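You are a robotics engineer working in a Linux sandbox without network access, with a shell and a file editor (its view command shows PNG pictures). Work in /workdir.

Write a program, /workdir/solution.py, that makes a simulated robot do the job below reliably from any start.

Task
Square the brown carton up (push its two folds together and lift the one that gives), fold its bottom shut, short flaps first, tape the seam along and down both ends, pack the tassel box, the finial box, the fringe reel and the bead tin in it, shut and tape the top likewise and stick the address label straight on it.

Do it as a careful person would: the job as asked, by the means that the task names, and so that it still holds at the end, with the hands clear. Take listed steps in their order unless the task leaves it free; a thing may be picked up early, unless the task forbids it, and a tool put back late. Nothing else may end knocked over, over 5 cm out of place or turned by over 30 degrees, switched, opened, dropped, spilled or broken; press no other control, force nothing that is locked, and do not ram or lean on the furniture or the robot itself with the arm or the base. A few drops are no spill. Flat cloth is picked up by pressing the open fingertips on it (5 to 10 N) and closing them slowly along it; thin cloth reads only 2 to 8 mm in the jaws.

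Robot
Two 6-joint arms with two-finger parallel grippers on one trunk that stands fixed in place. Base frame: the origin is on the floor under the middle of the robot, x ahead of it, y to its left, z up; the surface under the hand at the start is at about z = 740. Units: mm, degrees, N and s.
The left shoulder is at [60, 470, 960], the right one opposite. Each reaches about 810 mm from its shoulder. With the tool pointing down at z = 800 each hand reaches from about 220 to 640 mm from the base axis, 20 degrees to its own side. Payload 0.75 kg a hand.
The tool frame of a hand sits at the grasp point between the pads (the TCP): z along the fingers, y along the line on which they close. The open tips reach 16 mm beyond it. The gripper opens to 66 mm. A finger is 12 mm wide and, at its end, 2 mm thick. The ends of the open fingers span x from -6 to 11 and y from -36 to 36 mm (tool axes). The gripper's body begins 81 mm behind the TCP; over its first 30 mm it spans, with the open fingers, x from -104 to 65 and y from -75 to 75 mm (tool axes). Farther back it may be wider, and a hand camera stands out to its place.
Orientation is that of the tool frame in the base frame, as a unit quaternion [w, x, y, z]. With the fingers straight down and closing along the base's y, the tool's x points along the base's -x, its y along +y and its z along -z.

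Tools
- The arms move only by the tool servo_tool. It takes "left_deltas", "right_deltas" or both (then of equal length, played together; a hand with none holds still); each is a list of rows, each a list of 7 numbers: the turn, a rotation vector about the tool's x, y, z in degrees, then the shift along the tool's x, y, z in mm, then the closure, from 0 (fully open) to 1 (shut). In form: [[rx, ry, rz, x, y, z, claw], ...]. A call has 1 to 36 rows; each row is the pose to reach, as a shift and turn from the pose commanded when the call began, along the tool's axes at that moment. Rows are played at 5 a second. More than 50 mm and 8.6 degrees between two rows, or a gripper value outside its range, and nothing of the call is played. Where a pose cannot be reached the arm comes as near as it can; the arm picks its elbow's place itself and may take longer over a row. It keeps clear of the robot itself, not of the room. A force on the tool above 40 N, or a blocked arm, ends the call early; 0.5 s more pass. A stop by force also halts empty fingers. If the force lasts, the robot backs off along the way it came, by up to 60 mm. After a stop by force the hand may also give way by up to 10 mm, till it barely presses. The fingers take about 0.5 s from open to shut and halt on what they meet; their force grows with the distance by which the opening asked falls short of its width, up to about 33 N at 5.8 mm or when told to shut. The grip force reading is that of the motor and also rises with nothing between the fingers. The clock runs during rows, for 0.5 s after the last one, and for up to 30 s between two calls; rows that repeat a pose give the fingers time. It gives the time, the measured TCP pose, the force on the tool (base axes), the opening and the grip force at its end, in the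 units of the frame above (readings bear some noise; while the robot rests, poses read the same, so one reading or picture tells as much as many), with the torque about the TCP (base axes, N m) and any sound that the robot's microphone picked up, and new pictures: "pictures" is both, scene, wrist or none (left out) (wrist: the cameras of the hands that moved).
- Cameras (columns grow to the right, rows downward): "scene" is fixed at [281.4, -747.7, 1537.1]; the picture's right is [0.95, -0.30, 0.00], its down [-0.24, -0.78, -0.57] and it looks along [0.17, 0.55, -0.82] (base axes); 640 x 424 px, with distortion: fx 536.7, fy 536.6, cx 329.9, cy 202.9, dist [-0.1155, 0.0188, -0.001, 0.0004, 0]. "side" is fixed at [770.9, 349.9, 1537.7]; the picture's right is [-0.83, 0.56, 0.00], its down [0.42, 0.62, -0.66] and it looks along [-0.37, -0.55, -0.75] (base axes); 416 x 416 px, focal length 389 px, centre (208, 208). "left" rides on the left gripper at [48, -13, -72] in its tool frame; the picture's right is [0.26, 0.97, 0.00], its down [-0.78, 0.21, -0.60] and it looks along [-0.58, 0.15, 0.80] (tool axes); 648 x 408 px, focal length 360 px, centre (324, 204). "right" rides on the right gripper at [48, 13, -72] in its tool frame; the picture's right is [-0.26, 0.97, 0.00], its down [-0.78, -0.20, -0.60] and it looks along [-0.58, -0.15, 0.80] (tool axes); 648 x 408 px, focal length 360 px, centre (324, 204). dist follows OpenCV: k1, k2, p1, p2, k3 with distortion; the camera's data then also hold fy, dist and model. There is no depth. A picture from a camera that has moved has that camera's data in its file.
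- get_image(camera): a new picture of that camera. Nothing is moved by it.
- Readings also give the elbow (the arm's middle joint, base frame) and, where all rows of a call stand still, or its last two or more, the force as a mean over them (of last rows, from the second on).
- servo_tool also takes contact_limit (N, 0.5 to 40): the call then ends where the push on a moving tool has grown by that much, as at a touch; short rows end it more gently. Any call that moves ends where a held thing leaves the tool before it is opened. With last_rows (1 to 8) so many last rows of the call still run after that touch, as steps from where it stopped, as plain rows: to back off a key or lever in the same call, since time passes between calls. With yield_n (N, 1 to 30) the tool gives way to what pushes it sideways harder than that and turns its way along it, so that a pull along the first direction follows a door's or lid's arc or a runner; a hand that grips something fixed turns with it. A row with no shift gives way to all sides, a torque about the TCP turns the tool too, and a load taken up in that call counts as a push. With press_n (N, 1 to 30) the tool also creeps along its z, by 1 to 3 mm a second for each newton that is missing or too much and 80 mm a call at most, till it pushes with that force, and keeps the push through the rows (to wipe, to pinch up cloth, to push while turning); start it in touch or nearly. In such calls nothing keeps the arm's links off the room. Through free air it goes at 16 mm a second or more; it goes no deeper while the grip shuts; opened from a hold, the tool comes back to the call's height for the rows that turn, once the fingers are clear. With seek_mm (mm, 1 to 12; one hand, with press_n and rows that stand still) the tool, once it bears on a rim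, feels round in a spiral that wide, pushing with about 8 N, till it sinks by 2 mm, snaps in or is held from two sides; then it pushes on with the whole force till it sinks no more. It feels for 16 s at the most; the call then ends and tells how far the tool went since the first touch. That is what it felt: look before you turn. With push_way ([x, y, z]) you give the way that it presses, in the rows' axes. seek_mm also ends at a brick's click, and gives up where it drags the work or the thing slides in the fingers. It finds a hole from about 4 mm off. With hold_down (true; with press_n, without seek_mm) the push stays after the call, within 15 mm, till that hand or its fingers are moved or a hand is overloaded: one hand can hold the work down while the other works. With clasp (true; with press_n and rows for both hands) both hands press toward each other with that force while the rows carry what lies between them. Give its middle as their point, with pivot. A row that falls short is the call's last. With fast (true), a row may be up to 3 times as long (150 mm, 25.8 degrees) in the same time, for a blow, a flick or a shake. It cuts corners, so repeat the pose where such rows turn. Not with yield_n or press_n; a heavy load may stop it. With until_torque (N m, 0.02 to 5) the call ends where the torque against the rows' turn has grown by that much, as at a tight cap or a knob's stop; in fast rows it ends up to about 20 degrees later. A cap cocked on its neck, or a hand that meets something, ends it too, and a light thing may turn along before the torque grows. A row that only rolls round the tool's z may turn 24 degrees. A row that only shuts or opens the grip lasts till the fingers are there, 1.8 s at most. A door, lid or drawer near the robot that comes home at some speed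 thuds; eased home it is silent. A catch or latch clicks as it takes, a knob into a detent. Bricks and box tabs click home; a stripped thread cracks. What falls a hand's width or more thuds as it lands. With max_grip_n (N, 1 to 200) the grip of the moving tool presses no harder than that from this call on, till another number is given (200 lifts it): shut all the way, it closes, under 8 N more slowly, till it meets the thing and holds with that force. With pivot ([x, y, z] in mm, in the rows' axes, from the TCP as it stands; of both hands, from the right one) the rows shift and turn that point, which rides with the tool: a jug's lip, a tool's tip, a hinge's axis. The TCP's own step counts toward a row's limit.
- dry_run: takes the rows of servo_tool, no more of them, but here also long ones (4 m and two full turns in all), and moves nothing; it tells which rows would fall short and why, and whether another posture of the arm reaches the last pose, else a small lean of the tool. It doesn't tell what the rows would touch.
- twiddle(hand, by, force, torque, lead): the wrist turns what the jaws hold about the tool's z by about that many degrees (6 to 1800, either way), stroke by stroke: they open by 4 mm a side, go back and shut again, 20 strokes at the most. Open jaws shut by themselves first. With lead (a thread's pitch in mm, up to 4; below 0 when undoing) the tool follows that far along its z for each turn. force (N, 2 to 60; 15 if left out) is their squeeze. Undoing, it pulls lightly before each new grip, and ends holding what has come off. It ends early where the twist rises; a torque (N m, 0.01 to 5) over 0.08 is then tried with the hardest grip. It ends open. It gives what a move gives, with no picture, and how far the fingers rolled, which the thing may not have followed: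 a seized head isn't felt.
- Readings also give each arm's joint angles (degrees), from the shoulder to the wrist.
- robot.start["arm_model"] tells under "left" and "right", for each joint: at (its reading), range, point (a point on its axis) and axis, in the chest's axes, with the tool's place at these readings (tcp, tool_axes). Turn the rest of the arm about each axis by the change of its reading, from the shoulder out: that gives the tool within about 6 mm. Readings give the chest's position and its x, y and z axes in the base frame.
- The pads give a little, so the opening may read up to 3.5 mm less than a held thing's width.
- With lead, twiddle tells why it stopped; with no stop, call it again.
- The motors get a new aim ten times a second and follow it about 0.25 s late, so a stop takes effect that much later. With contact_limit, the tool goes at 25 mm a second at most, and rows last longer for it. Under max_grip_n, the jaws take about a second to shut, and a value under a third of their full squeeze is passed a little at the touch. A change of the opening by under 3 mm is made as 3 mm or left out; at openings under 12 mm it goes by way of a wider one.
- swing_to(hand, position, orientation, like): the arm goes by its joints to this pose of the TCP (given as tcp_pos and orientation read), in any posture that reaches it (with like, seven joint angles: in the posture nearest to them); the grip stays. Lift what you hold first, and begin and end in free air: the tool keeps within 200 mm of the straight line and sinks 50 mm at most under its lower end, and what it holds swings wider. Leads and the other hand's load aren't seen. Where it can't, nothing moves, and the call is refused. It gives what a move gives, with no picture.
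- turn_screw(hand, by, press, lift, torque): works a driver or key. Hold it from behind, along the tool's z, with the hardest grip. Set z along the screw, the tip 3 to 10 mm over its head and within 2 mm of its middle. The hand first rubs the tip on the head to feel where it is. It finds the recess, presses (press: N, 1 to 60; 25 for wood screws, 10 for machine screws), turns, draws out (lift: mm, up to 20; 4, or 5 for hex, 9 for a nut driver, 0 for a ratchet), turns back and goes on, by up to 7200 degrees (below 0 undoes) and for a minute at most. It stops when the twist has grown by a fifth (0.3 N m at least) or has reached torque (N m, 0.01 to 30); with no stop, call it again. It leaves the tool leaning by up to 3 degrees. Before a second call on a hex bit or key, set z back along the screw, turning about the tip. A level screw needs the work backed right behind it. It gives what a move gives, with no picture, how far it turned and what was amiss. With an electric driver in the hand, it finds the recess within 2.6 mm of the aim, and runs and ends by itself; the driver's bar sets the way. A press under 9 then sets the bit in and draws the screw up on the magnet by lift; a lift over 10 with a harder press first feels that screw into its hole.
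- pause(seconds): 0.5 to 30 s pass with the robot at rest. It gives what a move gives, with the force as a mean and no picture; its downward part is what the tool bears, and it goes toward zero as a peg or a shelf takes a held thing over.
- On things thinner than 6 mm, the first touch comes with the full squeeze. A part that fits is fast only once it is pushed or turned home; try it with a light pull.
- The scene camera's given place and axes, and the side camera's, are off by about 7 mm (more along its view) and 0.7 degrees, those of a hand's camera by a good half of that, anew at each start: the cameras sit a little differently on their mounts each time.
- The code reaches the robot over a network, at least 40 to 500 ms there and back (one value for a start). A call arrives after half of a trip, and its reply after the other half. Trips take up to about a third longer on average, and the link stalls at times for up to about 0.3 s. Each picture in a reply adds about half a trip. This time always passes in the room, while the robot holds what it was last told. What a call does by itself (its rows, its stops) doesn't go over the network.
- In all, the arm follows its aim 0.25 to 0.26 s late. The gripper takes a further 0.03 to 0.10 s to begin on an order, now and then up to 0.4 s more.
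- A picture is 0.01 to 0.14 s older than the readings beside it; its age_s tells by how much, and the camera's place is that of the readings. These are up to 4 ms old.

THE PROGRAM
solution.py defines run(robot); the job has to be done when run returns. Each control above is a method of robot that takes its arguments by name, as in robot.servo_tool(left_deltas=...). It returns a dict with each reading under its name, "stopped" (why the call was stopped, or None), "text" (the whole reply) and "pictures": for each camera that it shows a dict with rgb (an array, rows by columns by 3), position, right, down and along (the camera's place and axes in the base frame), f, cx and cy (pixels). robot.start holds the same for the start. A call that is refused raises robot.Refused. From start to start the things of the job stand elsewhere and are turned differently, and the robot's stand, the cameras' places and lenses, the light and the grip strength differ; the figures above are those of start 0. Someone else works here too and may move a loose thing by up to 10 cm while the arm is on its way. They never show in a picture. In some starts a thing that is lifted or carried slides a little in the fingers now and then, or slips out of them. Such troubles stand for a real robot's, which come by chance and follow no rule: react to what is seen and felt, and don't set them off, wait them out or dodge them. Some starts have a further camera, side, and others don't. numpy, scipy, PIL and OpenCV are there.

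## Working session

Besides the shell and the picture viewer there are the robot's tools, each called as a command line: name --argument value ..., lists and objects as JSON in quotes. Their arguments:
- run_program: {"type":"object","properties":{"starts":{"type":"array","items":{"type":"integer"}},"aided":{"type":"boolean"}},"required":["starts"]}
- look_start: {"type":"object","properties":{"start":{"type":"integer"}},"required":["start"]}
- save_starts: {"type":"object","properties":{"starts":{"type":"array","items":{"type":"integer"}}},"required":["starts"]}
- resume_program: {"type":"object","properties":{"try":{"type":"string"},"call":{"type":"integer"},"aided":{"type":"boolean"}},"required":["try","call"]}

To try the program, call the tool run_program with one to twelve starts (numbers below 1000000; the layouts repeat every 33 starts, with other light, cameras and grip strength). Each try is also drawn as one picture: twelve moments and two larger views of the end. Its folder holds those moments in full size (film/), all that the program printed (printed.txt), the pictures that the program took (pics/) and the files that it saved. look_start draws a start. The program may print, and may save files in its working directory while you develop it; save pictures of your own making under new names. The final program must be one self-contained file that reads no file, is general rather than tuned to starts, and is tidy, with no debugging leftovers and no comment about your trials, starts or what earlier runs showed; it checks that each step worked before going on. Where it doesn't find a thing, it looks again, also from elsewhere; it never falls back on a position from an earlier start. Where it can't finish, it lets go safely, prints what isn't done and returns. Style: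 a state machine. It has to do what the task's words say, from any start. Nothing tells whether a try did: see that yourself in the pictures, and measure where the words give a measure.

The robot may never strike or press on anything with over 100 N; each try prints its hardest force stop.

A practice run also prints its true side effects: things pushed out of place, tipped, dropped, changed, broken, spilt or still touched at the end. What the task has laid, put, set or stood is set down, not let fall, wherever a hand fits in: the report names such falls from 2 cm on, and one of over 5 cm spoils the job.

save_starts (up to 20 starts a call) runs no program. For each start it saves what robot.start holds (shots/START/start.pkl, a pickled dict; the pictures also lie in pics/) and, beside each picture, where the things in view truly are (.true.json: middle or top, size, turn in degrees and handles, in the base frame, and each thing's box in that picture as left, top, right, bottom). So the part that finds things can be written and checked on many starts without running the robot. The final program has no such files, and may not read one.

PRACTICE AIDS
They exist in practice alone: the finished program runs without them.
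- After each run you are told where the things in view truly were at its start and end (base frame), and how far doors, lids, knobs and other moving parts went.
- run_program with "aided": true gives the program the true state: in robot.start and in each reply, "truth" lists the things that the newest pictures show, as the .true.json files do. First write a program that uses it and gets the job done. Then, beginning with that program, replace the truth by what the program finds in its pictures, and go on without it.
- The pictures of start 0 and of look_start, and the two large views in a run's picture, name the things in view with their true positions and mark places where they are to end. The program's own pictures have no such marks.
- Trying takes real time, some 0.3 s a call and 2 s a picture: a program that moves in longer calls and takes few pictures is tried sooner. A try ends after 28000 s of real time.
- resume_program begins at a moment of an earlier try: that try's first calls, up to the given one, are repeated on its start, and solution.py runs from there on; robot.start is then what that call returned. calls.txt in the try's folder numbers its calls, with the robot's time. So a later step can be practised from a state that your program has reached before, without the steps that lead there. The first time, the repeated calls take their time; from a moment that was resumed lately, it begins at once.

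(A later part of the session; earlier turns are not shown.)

```bash
cd /workdir; ls; wc -l src/*.py dev/*.py *.py *.sh
```

```text
__pycache__
dev
dry.py
dryall.sh
lib
mk.sh
mont.py
pics
runs
sh.sh
shots
solution.py
src
start0
truth.py
v
zoom.py
   145 src/10_geometry.py
   358 src/20_arms.py
   284 src/30_seeing.py
    74 src/35_things.py
    79 src/38_survey.py
    49 src/39_scene.py
   177 src/40_carton.py
   106 src/50_tape.py
   107 src/60_goods.py
    57 src/70_label.py
   115 src/80_places.py
   235 src/85_job.py
    84 dev/col.py
    61 dev/dev.py
    18 dev/e1.py
    20 dev/e2.py
    10 dev/e3.py
    54 dev/g.py
    38 dev/off.py
    22 dev/s1.py
    57 dry.py
    14 mont.py
  1333 solution.py
    15 truth.py
     8 zoom.py
     2 dryall.sh
     3 mk.sh
     3 sh.sh
  3528 total
```

```bash
cd /workdir; cat src/10_geometry.py src/20_arms.py
```

```text
import re
from collections import Counter
from itertools import product

import cv2
import numpy as np
from numpy.lib.stride_tricks import sliding_window_view
from scipy.ndimage import map_coordinates
from scipy.optimize import least_squares
from scipy.spatial.transform import Rotation

# ---------------------------------------------------------------- geometry

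TABLE = 740.0
HANDS = ("left", "right")
UP = np.array([0.0, 0.0, 1.0])


def vec(*values):
    return np.array(values, float)


def unit(v):
    return np.asarray(v, float) / np.linalg.norm(v)


def wrap(angle, period=360.0):
    return (angle + period / 2) % period - period / 2


def cos_sin(angle):
    return np.cos(np.radians(angle)), np.sin(np.radians(angle))


def heading(angle):
    return vec(*cos_sin(angle), 0)


def azimuth(v):
    return np.degrees(np.arctan2(v[1], v[0]))


def rot_x(angle):
    c, s = cos_sin(angle)
    return np.array([[1, 0, 0], [0, c, -s], [0, s, c]])


def rot_y(angle):
    c, s = cos_sin(angle)
    return np.array([[c, 0, s], [0, 1, 0], [-s, 0, c]])


def rot_z(angle):
    c, s = cos_sin(angle)
    return np.array([[c, -s, 0], [s, c, 0], [0, 0, 1]])


def turn(rotvec):
    return cv2.Rodrigues(np.radians(np.asarray(rotvec, float)))[0]


def rotvec_of(matrix):
    return np.degrees(Rotation.from_matrix(matrix).as_rotvec())


def from_quaternion(q):
    return Rotation.from_quat([q[1], q[2], q[3], q[0]]).as_matrix()


def to_quaternion(matrix):
    x, y, z, w = Rotation.from_matrix(matrix).as_quat()
    return [float(w), float(x), float(y), float(z)]


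def axes_zy(z, y):
    """Axes with the given z, and y as near to the given one as it can be."""
    z = unit(z)
    y = unit(np.asarray(y, float) - z * np.dot(y, z))
    return np.column_stack([np.cross(y, z), y, z])


def aim(towards, lean, roll=0.0):
    """Tool axes: fingers down, leaning towards an azimuth, then rolled."""
    return rot_z(towards) @ rot_y(180 - lean) @ rot_z(roll)


class Pose:
    """A place and axes; poses chain with @ and map points by being called."""

    def __init__(self, p, R=None):
        self.p = np.array(p, float)
        self.R = np.eye(3) if R is None else R

    def __matmul__(self, other):
        return Pose(self.p + self.R @ other.p, self.R @ other.R)

    def __call__(self, points):
        return np.asarray(points, float) @ self.R.T + self.p

    def inverse(self):
        return Pose(-self.R.T @ self.p, self.R.T)

    def shifted(self, by):
        return Pose(self.p + by, self.R)

    def blend(self, other, t, about=(0, 0, 0)):
        """Part of the way to another pose; the point `about` goes straight."""
        axes = self.R @ turn(t * rotvec_of(self.R.T @ other.R))
        return Pose((1 - t) * self(about) + t * other(about) - axes @ about, axes)

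    def apart(self, other):
        return np.linalg.norm(other.p - self.p), np.linalg.norm(rotvec_of(self.R.T @ other.R))

    @property
    def yaw(self):
        return azimuth(self.R[:, 0])


def block(middle, size):
    return vec(*middle) + np.array(list(product((-0.5, 0.5), repeat=3))) * size


def drum(middle, size):
    return vec(*middle) + np.array([(*cos_sin(a), z) for a in range(0, 360, 15) for z in (-1, 1)]) * size / 2


class Solid:
    """Blocks along a pose's axes, one round each of the parts (sets of points in that pose's frame)."""

    def __init__(self, pose, *parts):
        low, high = np.array([(part.min(0), part.max(0)) for part in parts]).swapaxes(0, 1)
        self.pose, self.middles, self.halves = pose, (high + low) / 2, (high - low) / 2

    def distance(self, points):
        """How far points lie outside; below 0 inside."""
        over = np.abs(((points - self.pose.p) @ self.pose.R)[:, None] - self.middles) - self.halves
        return (np.linalg.norm(np.maximum(over, 0), axis=2) + np.minimum(over.max(2), 0)).min(1)


class Trouble(Exception):
    """A step did not work."""


class GiveUp(Exception):
    """A step has not worked after several tries."""
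# ---------------------------------------------------------------- arms

UPPER_ARM = vec(60, 0, 300)
FOREARM = 300.0
HAND_LENGTH = 199.7
TIP = 16.0
OPENING = 66.0
JOINT_LOW = vec(-175, -104, 11.3, -175, -105, -175)
JOINT_HIGH = vec(175, 70, 178, 175, 126, 175)
STRAIGHT = 10.0  # degrees of wrist bend, under which its two rolls cannot be told apart
GIVE = vec(0.3, 0.162, 0.165, 0.9, 0.62, 2.6)  # degrees that a joint yields to one N m
DRAG = vec(0.22, 0.55, 0.40, 0.11, 0.07, 0.27)  # degrees that it trails by its friction
HAND_BALLS = np.array([(0, 0, -180, 42), (0, 0, -140, 42), (-45, 0, -108, 36), (-78, 0, -108, 36), (44, 0, -84, 34),
                       *((0, y, -96, 26) for y in (-58, -20, 20, 58))])  # x, y, z, radius
FINGER_BALLS = np.array([(0, 1, 10, 7), (0, 4, -10, 10), (0, 7, -35, 15), (0, 10, -62, 19)])
MARGIN = 30.0  # kept from everything on the way through free air


class Way:
    """A waypoint of one hand; what is left out stays, except the push, which ends."""

    def __init__(self, pose=None, gap=None, push=(0, 0, 0)):
        self.pose, self.gap, self.push = pose, gap, vec(*push)


def tip_at(point, axes):
    """The TCP pose that has the fingertips at a point."""
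    return Pose(vec(*point) - TIP * axes[:, 2], axes)


class Arm:
    """One arm: its kinematics, the errors of its readings and what it was last told."""

    def __init__(self, name):
        self.name = name
        self.side = 1 if name == "right" else -1
        self.shoulder = vec(60, -470 * self.side, 960)
        self.errors = np.zeros(15)  # joint zeros, base shift, camera shift, camera turn
        self.read = self.sent = self.goal = None
        self.gap = self.gap_goal = OPENING
        self.force = np.zeros(3)
        self.push = np.zeros(3)
        self.trail = np.zeros(6)
        self.empty()

    def empty(self):
        self.load = (0.0, np.zeros(3))  # weight in N and its place in the tool's axes
        self.point = vec(0, 0, TIP)  # where the hand, or what it holds, pushes
        self.carried = np.zeros((0, 4))  # balls round what it holds

    def chain(self, q):
        """Joint axes, points on them and the TCP pose of the ideal arm."""
        s = self.side
        base = rot_z(s * q[0])
        elbow = self.shoulder + base @ rot_y(q[1]) @ UPPER_ARM
        fore = base @ rot_y(q[1] + q[2])
        wrist = elbow + FOREARM * fore[:, 2]
        rolled = fore @ rot_z(s * q[3])
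        tool = rolled @ rot_y(q[4]) @ rot_z(s * q[5])
        axes = np.array([s * UP, base[:, 1], base[:, 1], s * fore[:, 2], rolled[:, 1], s * tool[:, 2]])
        points = np.array([self.shoulder, self.shoulder, elbow, wrist, wrist, wrist])
        return axes, points, Pose(wrist + HAND_LENGTH * tool[:, 2], tool)

    def forward(self, q):
        return self.chain(q)[2]

    def inverse(self, pose, near=None):
        """Joint angles of the ideal arm; beyond its reach, those of the stretched arm."""
        s = self.side
        w = pose.p - HAND_LENGTH * pose.R[:, 2] - self.shoulder
        upper = np.linalg.norm(UPPER_ARM)
        kink = np.degrees(np.arctan2(UPPER_ARM[0], UPPER_ARM[2]))
        c = (w @ w - upper ** 2 - FOREARM ** 2) / (2 * upper * FOREARM)
        bend = np.arccos(np.clip(c, -1, 1))
        lift = np.arctan2(np.hypot(w[0], w[1]), w[2])
        lift -= np.arctan2(FOREARM * np.sin(bend), upper + FOREARM * np.cos(bend))
        yaw, q2, q3 = azimuth(w), np.degrees(lift) - kink, np.degrees(bend) + kink
        m = (rot_z(yaw) @ rot_y(q2 + q3)).T @ pose.R
        q4, q6 = azimuth(m[:, 2]), azimuth((-m[2, 0], m[2, 1]))
        q5 = np.degrees(np.arccos(np.clip(m[2, 2], -1, 1)))
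        both = [vec(s * yaw, q2, q3, s * q4, q5, s * q6),
                vec(s * yaw, q2, q3, s * wrap(q4 + 180), -q5, s * wrap(q6 + 180))]
        if near is None:
            return min(both, key=lambda q: abs(q[3]))
        for q in both:
            q[[3, 5]] = near[[3, 5]] + wrap(q[[3, 5]] - near[[3, 5]])
        return min(both, key=lambda q: np.abs(q - near).sum())

    def true_pose(self, q, errors=None):
        errors = self.errors if errors is None else errors
        return self.forward(q + errors[:6]).shifted(errors[6:9])

    def joints_for(self, pose, near=None):
        """The joint readings at which the tool truly has this pose."""
        zeros = self.errors[:6]
        return self.inverse(pose.shifted(-self.errors[6:9]), None if near is None else near + zeros) - zeros

    def room(self, q):
        """Degrees left to the nearest joint limit; not over 0 if the arm is stretched out."""
        return min((q + self.errors[:6] - JOINT_LOW).min(), (q - JOINT_LOW).min(), (JOINT_HIGH - q).min())

    def postures(self, poses):
        """For each way of holding the wrist, the joint angles along a path of poses."""
        plain = self.joints_for(poses[0])
        flipped = plain * vec(1, 1, 1, 1, -1, 1) + vec(0, 0, 0, 180, 0, 180)
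        flipped[[3, 5]] = wrap(flipped[[3, 5]])
        tracks = []
        for q in (plain, flipped):
            track = []
            for pose in poses:
                q = self.joints_for(pose, q)
                track.append(q)
            tracks.append(np.array(track))
        return tracks

    def track_room(self, track):
        """Degrees left to the limits along a track; a wrist that rolls fast counts as a limit."""
        jerk = np.abs(np.diff(track[:, 3], prepend=track[0, 3])).max()
        return min(min(self.room(q) for q in track), 100 - jerk)

    def best_track(self, poses):
        """The roomier posture; of two with room enough, the nearer."""
        return max(self.postures(poses), key=lambda t: min(self.track_room(t), 20) - np.abs(t[0] - self.goal).max() / 100)

    def hover(self, q, height):
        """Joint angles that have the fingertips higher up, with the wrist held as it is."""
        def miss(bends):
            tip = self.true_pose(np.r_[q[0], bends, q[3:]])((0, 0, TIP)) - target
            return [tip[2], tip @ heading(self.side * q[0]) / 2, (bends[1] - q[2]) / 10]

        if height <= 0:
            return q
        target = self.true_pose(q)((0, 0, TIP)) + height * UP
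        return np.r_[q[0], least_squares(miss, q[1:3], bounds=((-100, min(25, q[2] - 1)), (90, 180))).x, q[3:]]

    def balls(self, q):
        """Middles and radii of balls that cover the forearm, the hand and what it holds."""
        _, points, tool = self.chain(q + self.errors[:6])
        finger = FINGER_BALLS + vec(0, self.gap_goal / 2, 0, 0)
        hand = np.vstack([HAND_BALLS, finger, finger * vec(1, -1, 1, 1), self.carried])
        middles = np.vstack([np.linspace(points[2], points[3], 7), tool(hand[:, :3])]) + self.errors[6:9]
        return middles, np.r_[np.full(7, 38), hand[:, 3]]

    @property
    def pose(self):
        return self.true_pose(self.read)

    @property
    def aimed(self):
        return self.true_pose(self.goal)

    def command_for(self, q, trail, push):
        """The pose to ask for, so that the soft joints come to q and press with the push."""
        axes, points, tool = self.chain(q)
        shoulder, elbow, wrist = points[1:4]
        loads = [(1, -7.85 * UP, shoulder + 0.65 * (elbow - shoulder)),
                 (2, -3.14 * UP, elbow + 0.35 * (wrist - elbow)),
                 (3, -3.92 * UP, elbow + 0.85 * (wrist - elbow)),
                 (4, -1.08 * UP, wrist + 45 * tool.R[:, 2]),
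                 (5, -5.40 * UP, wrist + tool.R @ vec(-12, 0, 105)),
                 (5, -self.load[0] * UP, tool(self.load[1])),
                 (5, -push, tool(self.point))]
        torque = np.zeros(6)
        for last, force, place in loads:
            torque[:last + 1] += np.sum(np.cross(place - points, force) * axes, axis=1)[:last + 1] / 1000
        return self.forward(q - GIVE * torque + DRAG * trail)


class Robot:
    """Moves the hands along true poses in the base frame."""

    def __init__(self, link):
        self.link = link
        self.arms = {name: Arm(name) for name in HANDS}
        self.left, self.right = self.arms["left"], self.arms["right"]
        self.heard = []
        self.things = {"table": Solid(Pose(TABLE * UP), block((500, 0, -100), (4000, 4000, 200))),
                       "platform": Solid(Pose(TABLE * UP), block((0, 0, 43), (372, 1400, 100))),
                       "leaflet": Solid(Pose((610, -230, TABLE), rot_y(38)), block((100, 0, 150), (200, 500, 300)))}
        self.note(link.start)
        for arm in self.arms.values():
            arm.goal = arm.read

    def other(self, arm):
        return self.right if arm is self.left else self.left

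    def note(self, reply):
        for name, arm in self.arms.items():
            if name + "_tcp_pos" in reply:
                pose = Pose(reply[name + "_tcp_pos"], from_quaternion(reply[name + "_orientation"]))
                joints = np.delete(vec(*reply[name + "_joint angles"]), 2)
                arm.read, arm.read_pose = joints, pose
                arm.gap, arm.force = reply[name + "_finger_gap"], vec(*reply[name + "_ft_force"])
        self.heard += re.findall(r"\w+", " ".join(re.findall(r"heard: (.*)", reply["text"])))
        return reply

    def swing(self, arm, q):
        """Goes by the joints through free air; also settles what the commanded pose is."""
        pose = arm.command_for(q, np.zeros(6), np.zeros(3))
        try:
            reply = self.link.swing_to(hand=arm.name, position=pose.p.tolist(), orientation=to_quaternion(pose.R),
                                       like=np.insert(q, 2, 0).tolist())
        except self.link.Refused as why:
            raise Trouble(f"the {arm.name} arm cannot swing: {why}")
        self.note(reply)
        arm.sent, arm.goal, arm.trail, arm.push = pose, q, np.zeros(6), np.zeros(3)
        if reply["stopped"]:
            arm.sent, arm.goal = arm.read_pose, arm.read
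            raise Trouble(reply["stopped"])

    def plan(self, legs, speed, spin):
        """Rows of (joints, gap, push) for each hand that the legs name."""
        arms = [arm for arm in self.arms.values() if any(arm.name in leg for leg in legs)]
        now = {arm.name: (arm.goal, arm.gap_goal, arm.push) for arm in arms}
        rows = []
        for leg in legs:
            count, ends = leg.get("rows", 1), {}
            for arm in arms:
                q, gap, push = now[arm.name]
                way = leg.get(arm.name, Way(push=push))
                start = arm.true_pose(q)
                target = start if way.pose is None else way.pose
                by_joints = not isinstance(target, Pose)
                if by_joints:
                    track = [arm.true_pose(q + t * (target - q)) for t in np.linspace(0, 1, 9)]
                    shift, angle = 8 * np.max([a.apart(b) for a, b in zip(track, track[1:])], axis=0)
                else:
                    shift, angle = start.apart(target)
                count = max(count, 5 * shift / leg.get("speed", speed), 5 * angle / leg.get("spin", spin))
                ends[arm.name] = (start, target, by_joints, gap if way.gap is None else way.gap, way.push)
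            count = int(np.ceil(count - 1e-6))
            begin = dict(now)
            for t in np.arange(1, count + 1) / count:
                for arm in arms:
                    start, target, by_joints, gap, push = ends[arm.name]
                    q0, gap0, push0 = begin[arm.name]
                    if by_joints:
                        q = q0 + t * (target - q0)
                    else:
                        q = arm.joints_for(start.blend(target, t, arm.point), now[arm.name][0])
                    if (q < JOINT_LOW - 4).any() or (q > JOINT_HIGH + 2).any():
                        raise Trouble(f"the {arm.name} arm cannot reach {np.round(arm.true_pose(q).p)}")
                    now[arm.name] = (q, gap0 + t * (gap - gap0), push0 + t * (push - push0))
                rows.append(dict(now))
        return arms, rows

    def commands(self, arms, rows):
        """The poses and gaps to ask for, in steps that one row of the servo can take."""
        steps, before = [], {arm.name: (arm.sent, arm.gap_goal) for arm in arms}
        for row in rows:
            after = {}
            for arm in arms:
                q, gap, push = row[arm.name]
                arm.trail = np.clip(arm.trail + (q - arm.goal) / (0.5 * DRAG), -1, 1)
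                arm.goal, arm.gap_goal, arm.push = q, gap, push
                after[arm.name] = (arm.command_for(q, arm.trail, push), gap)
            shift, angle = np.max([before[name][0].apart(after[name][0]) for name in after], axis=0)
            count = int(max(shift / 48, angle / 8.3)) + 1
            steps += [{name: (before[name][0].blend(pose, (i + 1) / count), gap) for name, (pose, gap) in after.items()}
                      for i in range(count)]
            before = after
        return steps

    def move(self, *legs, speed=200.0, spin=37.0, may_stop=False, **options):
        """Plays legs of the form {hand: Way}; a Way holds a pose or joint angles."""
        arms, rows = self.plan(legs, speed, spin)
        steps = self.commands(arms, rows)
        for first in range(0, len(steps), 36):
            deltas = {}
            for arm in arms:
                origin = arm.sent.inverse()
                deltas[arm.name + "_deltas"] = lines = []
                for arm.sent, gap in (step[arm.name] for step in steps[first:first + 36]):
                    delta = origin @ arm.sent
                    lines.append([*rotvec_of(delta.R).tolist(), *delta.p.tolist(),
                                  float(np.clip(1 - gap / OPENING, 0, 1))])
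            reply = self.note(self.link.servo_tool(**deltas, **options))
            if reply["stopped"]:
                for arm in arms:
                    arm.sent, arm.goal, arm.push = arm.read_pose, arm.read, np.zeros(3)
                    arm.gap_goal = OPENING * (1 - deltas[arm.name + "_deltas"][-1][-1])
                if not may_stop:
                    raise Trouble(reply["stopped"])
                break
        return reply

    def clearance(self, arm, q, other_q=None, leave_out=()):
        """The least gap from an arm to the things in the room and to the other arm, if its joints are given."""
        middles, radii = arm.balls(q)
        gaps = [solid.distance(middles) for name, solid in self.things.items() if name not in leave_out]
        if other_q is not None:
            theirs, their_radii = self.other(arm).balls(other_q)
            gaps.append((np.linalg.norm(middles[:, None] - theirs, axis=2) - their_radii).min(1))
        return (np.min(gaps, axis=0) - radii).min()

    def shortfall(self, routes):
        """By how much routes that are played together come too near to anything, except about their ends."""
        tracks = {name: np.vstack([np.linspace(a, b, 8 + 24 * (i == 2)) for i, (a, b) in enumerate(zip(route, route[1:]))])
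                  for name, route in routes.items()}
        worst = 0.0
        for name, track in tracks.items():
            arm, other = self.arms[name], HANDS[name == "left"]
            others = tracks.get(other, [self.arms[other].goal] * len(track))
            gaps = vec(*(self.clearance(arm, q, other_q) for q, other_q in zip(track, others)))
            places = np.array([arm.forward(q).p for q in track])
            needed = [np.interp(np.linalg.norm(places - places[end], axis=1), (130, 230), (min(gaps[end] - 5, MARGIN), MARGIN))
                      for end in (0, -1)]
            worst = max(worst, (np.minimum(*needed) - gaps).max())
        return worst

    def route(self, arm, end):
        """Joint angles on a way up, across and down that is no higher than need be."""
        routes = []
        for level in (TABLE, 830, 900, 980, 1060, 1140, 1220):
            rise, fall = (level - arm.true_pose(q)((0, 0, TIP))[2] for q in (arm.goal, end))
            route = [arm.goal, arm.hover(arm.goal, rise / 2), arm.hover(arm.goal, rise),
                     arm.hover(end, fall), arm.hover(end, fall / 2), end]
            routes.append((self.shortfall({arm.name: route}), route))
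            if routes[-1][0] == 0:
                break
        return min(routes, key=lambda pair: pair[0])[1]

    def travel(self, **paths):
        """Takes each hand through free air to the start of its path, in a posture that suits the whole path."""
        ways = {name: [way if isinstance(way, Way) else Way(way) for way in path] for name, path in paths.items()}
        self.reach({name: Way(self.arms[name].best_track([way.pose for way in path])[0], path[0].gap)
                    for name, path in ways.items()})

    def reach(self, leg):
        """Goes to joint angles; the servo cannot pass a straight wrist, so that bit is swung."""
        routes = {name: self.route(self.arms[name], way.pose) for name, way in leg.items()}
        if len(routes) > 1 and self.shortfall(routes) > 5:
            for name in sorted(routes, key=lambda name: self.shortfall({name: routes[name]})):
                self.reach({name: leg[name]})
            return
        if self.shortfall(routes) > MARGIN - 5:
            raise Trouble(f"no free way for the {' and '.join(routes)} hand")
        legs = [{name: Way(route[i], leg[name].gap if i > 2 else None) for name, route in routes.items()
                 if i == 5 or (route[i] != route[i - 1]).any()} for i in range(1, 6)]
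        before, beyond = {}, {}
        for name, (_, _, start, end, _, _) in routes.items():
            if start[4] * end[4] < 0 or min(abs(start[4]), abs(end[4])) < STRAIGHT - 1:
                span = end[4] - start[4] or 1e-3
                first, last = np.clip(sorted((bend - start[4]) / span for bend in (-STRAIGHT, STRAIGHT)), 0, 1)
                beyond[name] = start + last * (end - start)
                before[name] = Way(start + first * (end - start), leg[name].gap)
        if beyond:
            self.move(*filter(None, legs[:2]), {**legs[2], **before})
            for name, q in beyond.items():
                self.swing(self.arms[name], q)
            legs = legs[2:]
        self.move(*filter(None, legs))

    def go(self, arm, *ways, **options):
        return self.move(*({arm.name: way if isinstance(way, Way) else Way(way)} for way in ways), **options)

    def set_gap(self, arm, gap, rows=3, **options):
        return self.move({arm.name: Way(gap=gap, push=arm.push)}, {"rows": rows}, **options)
```

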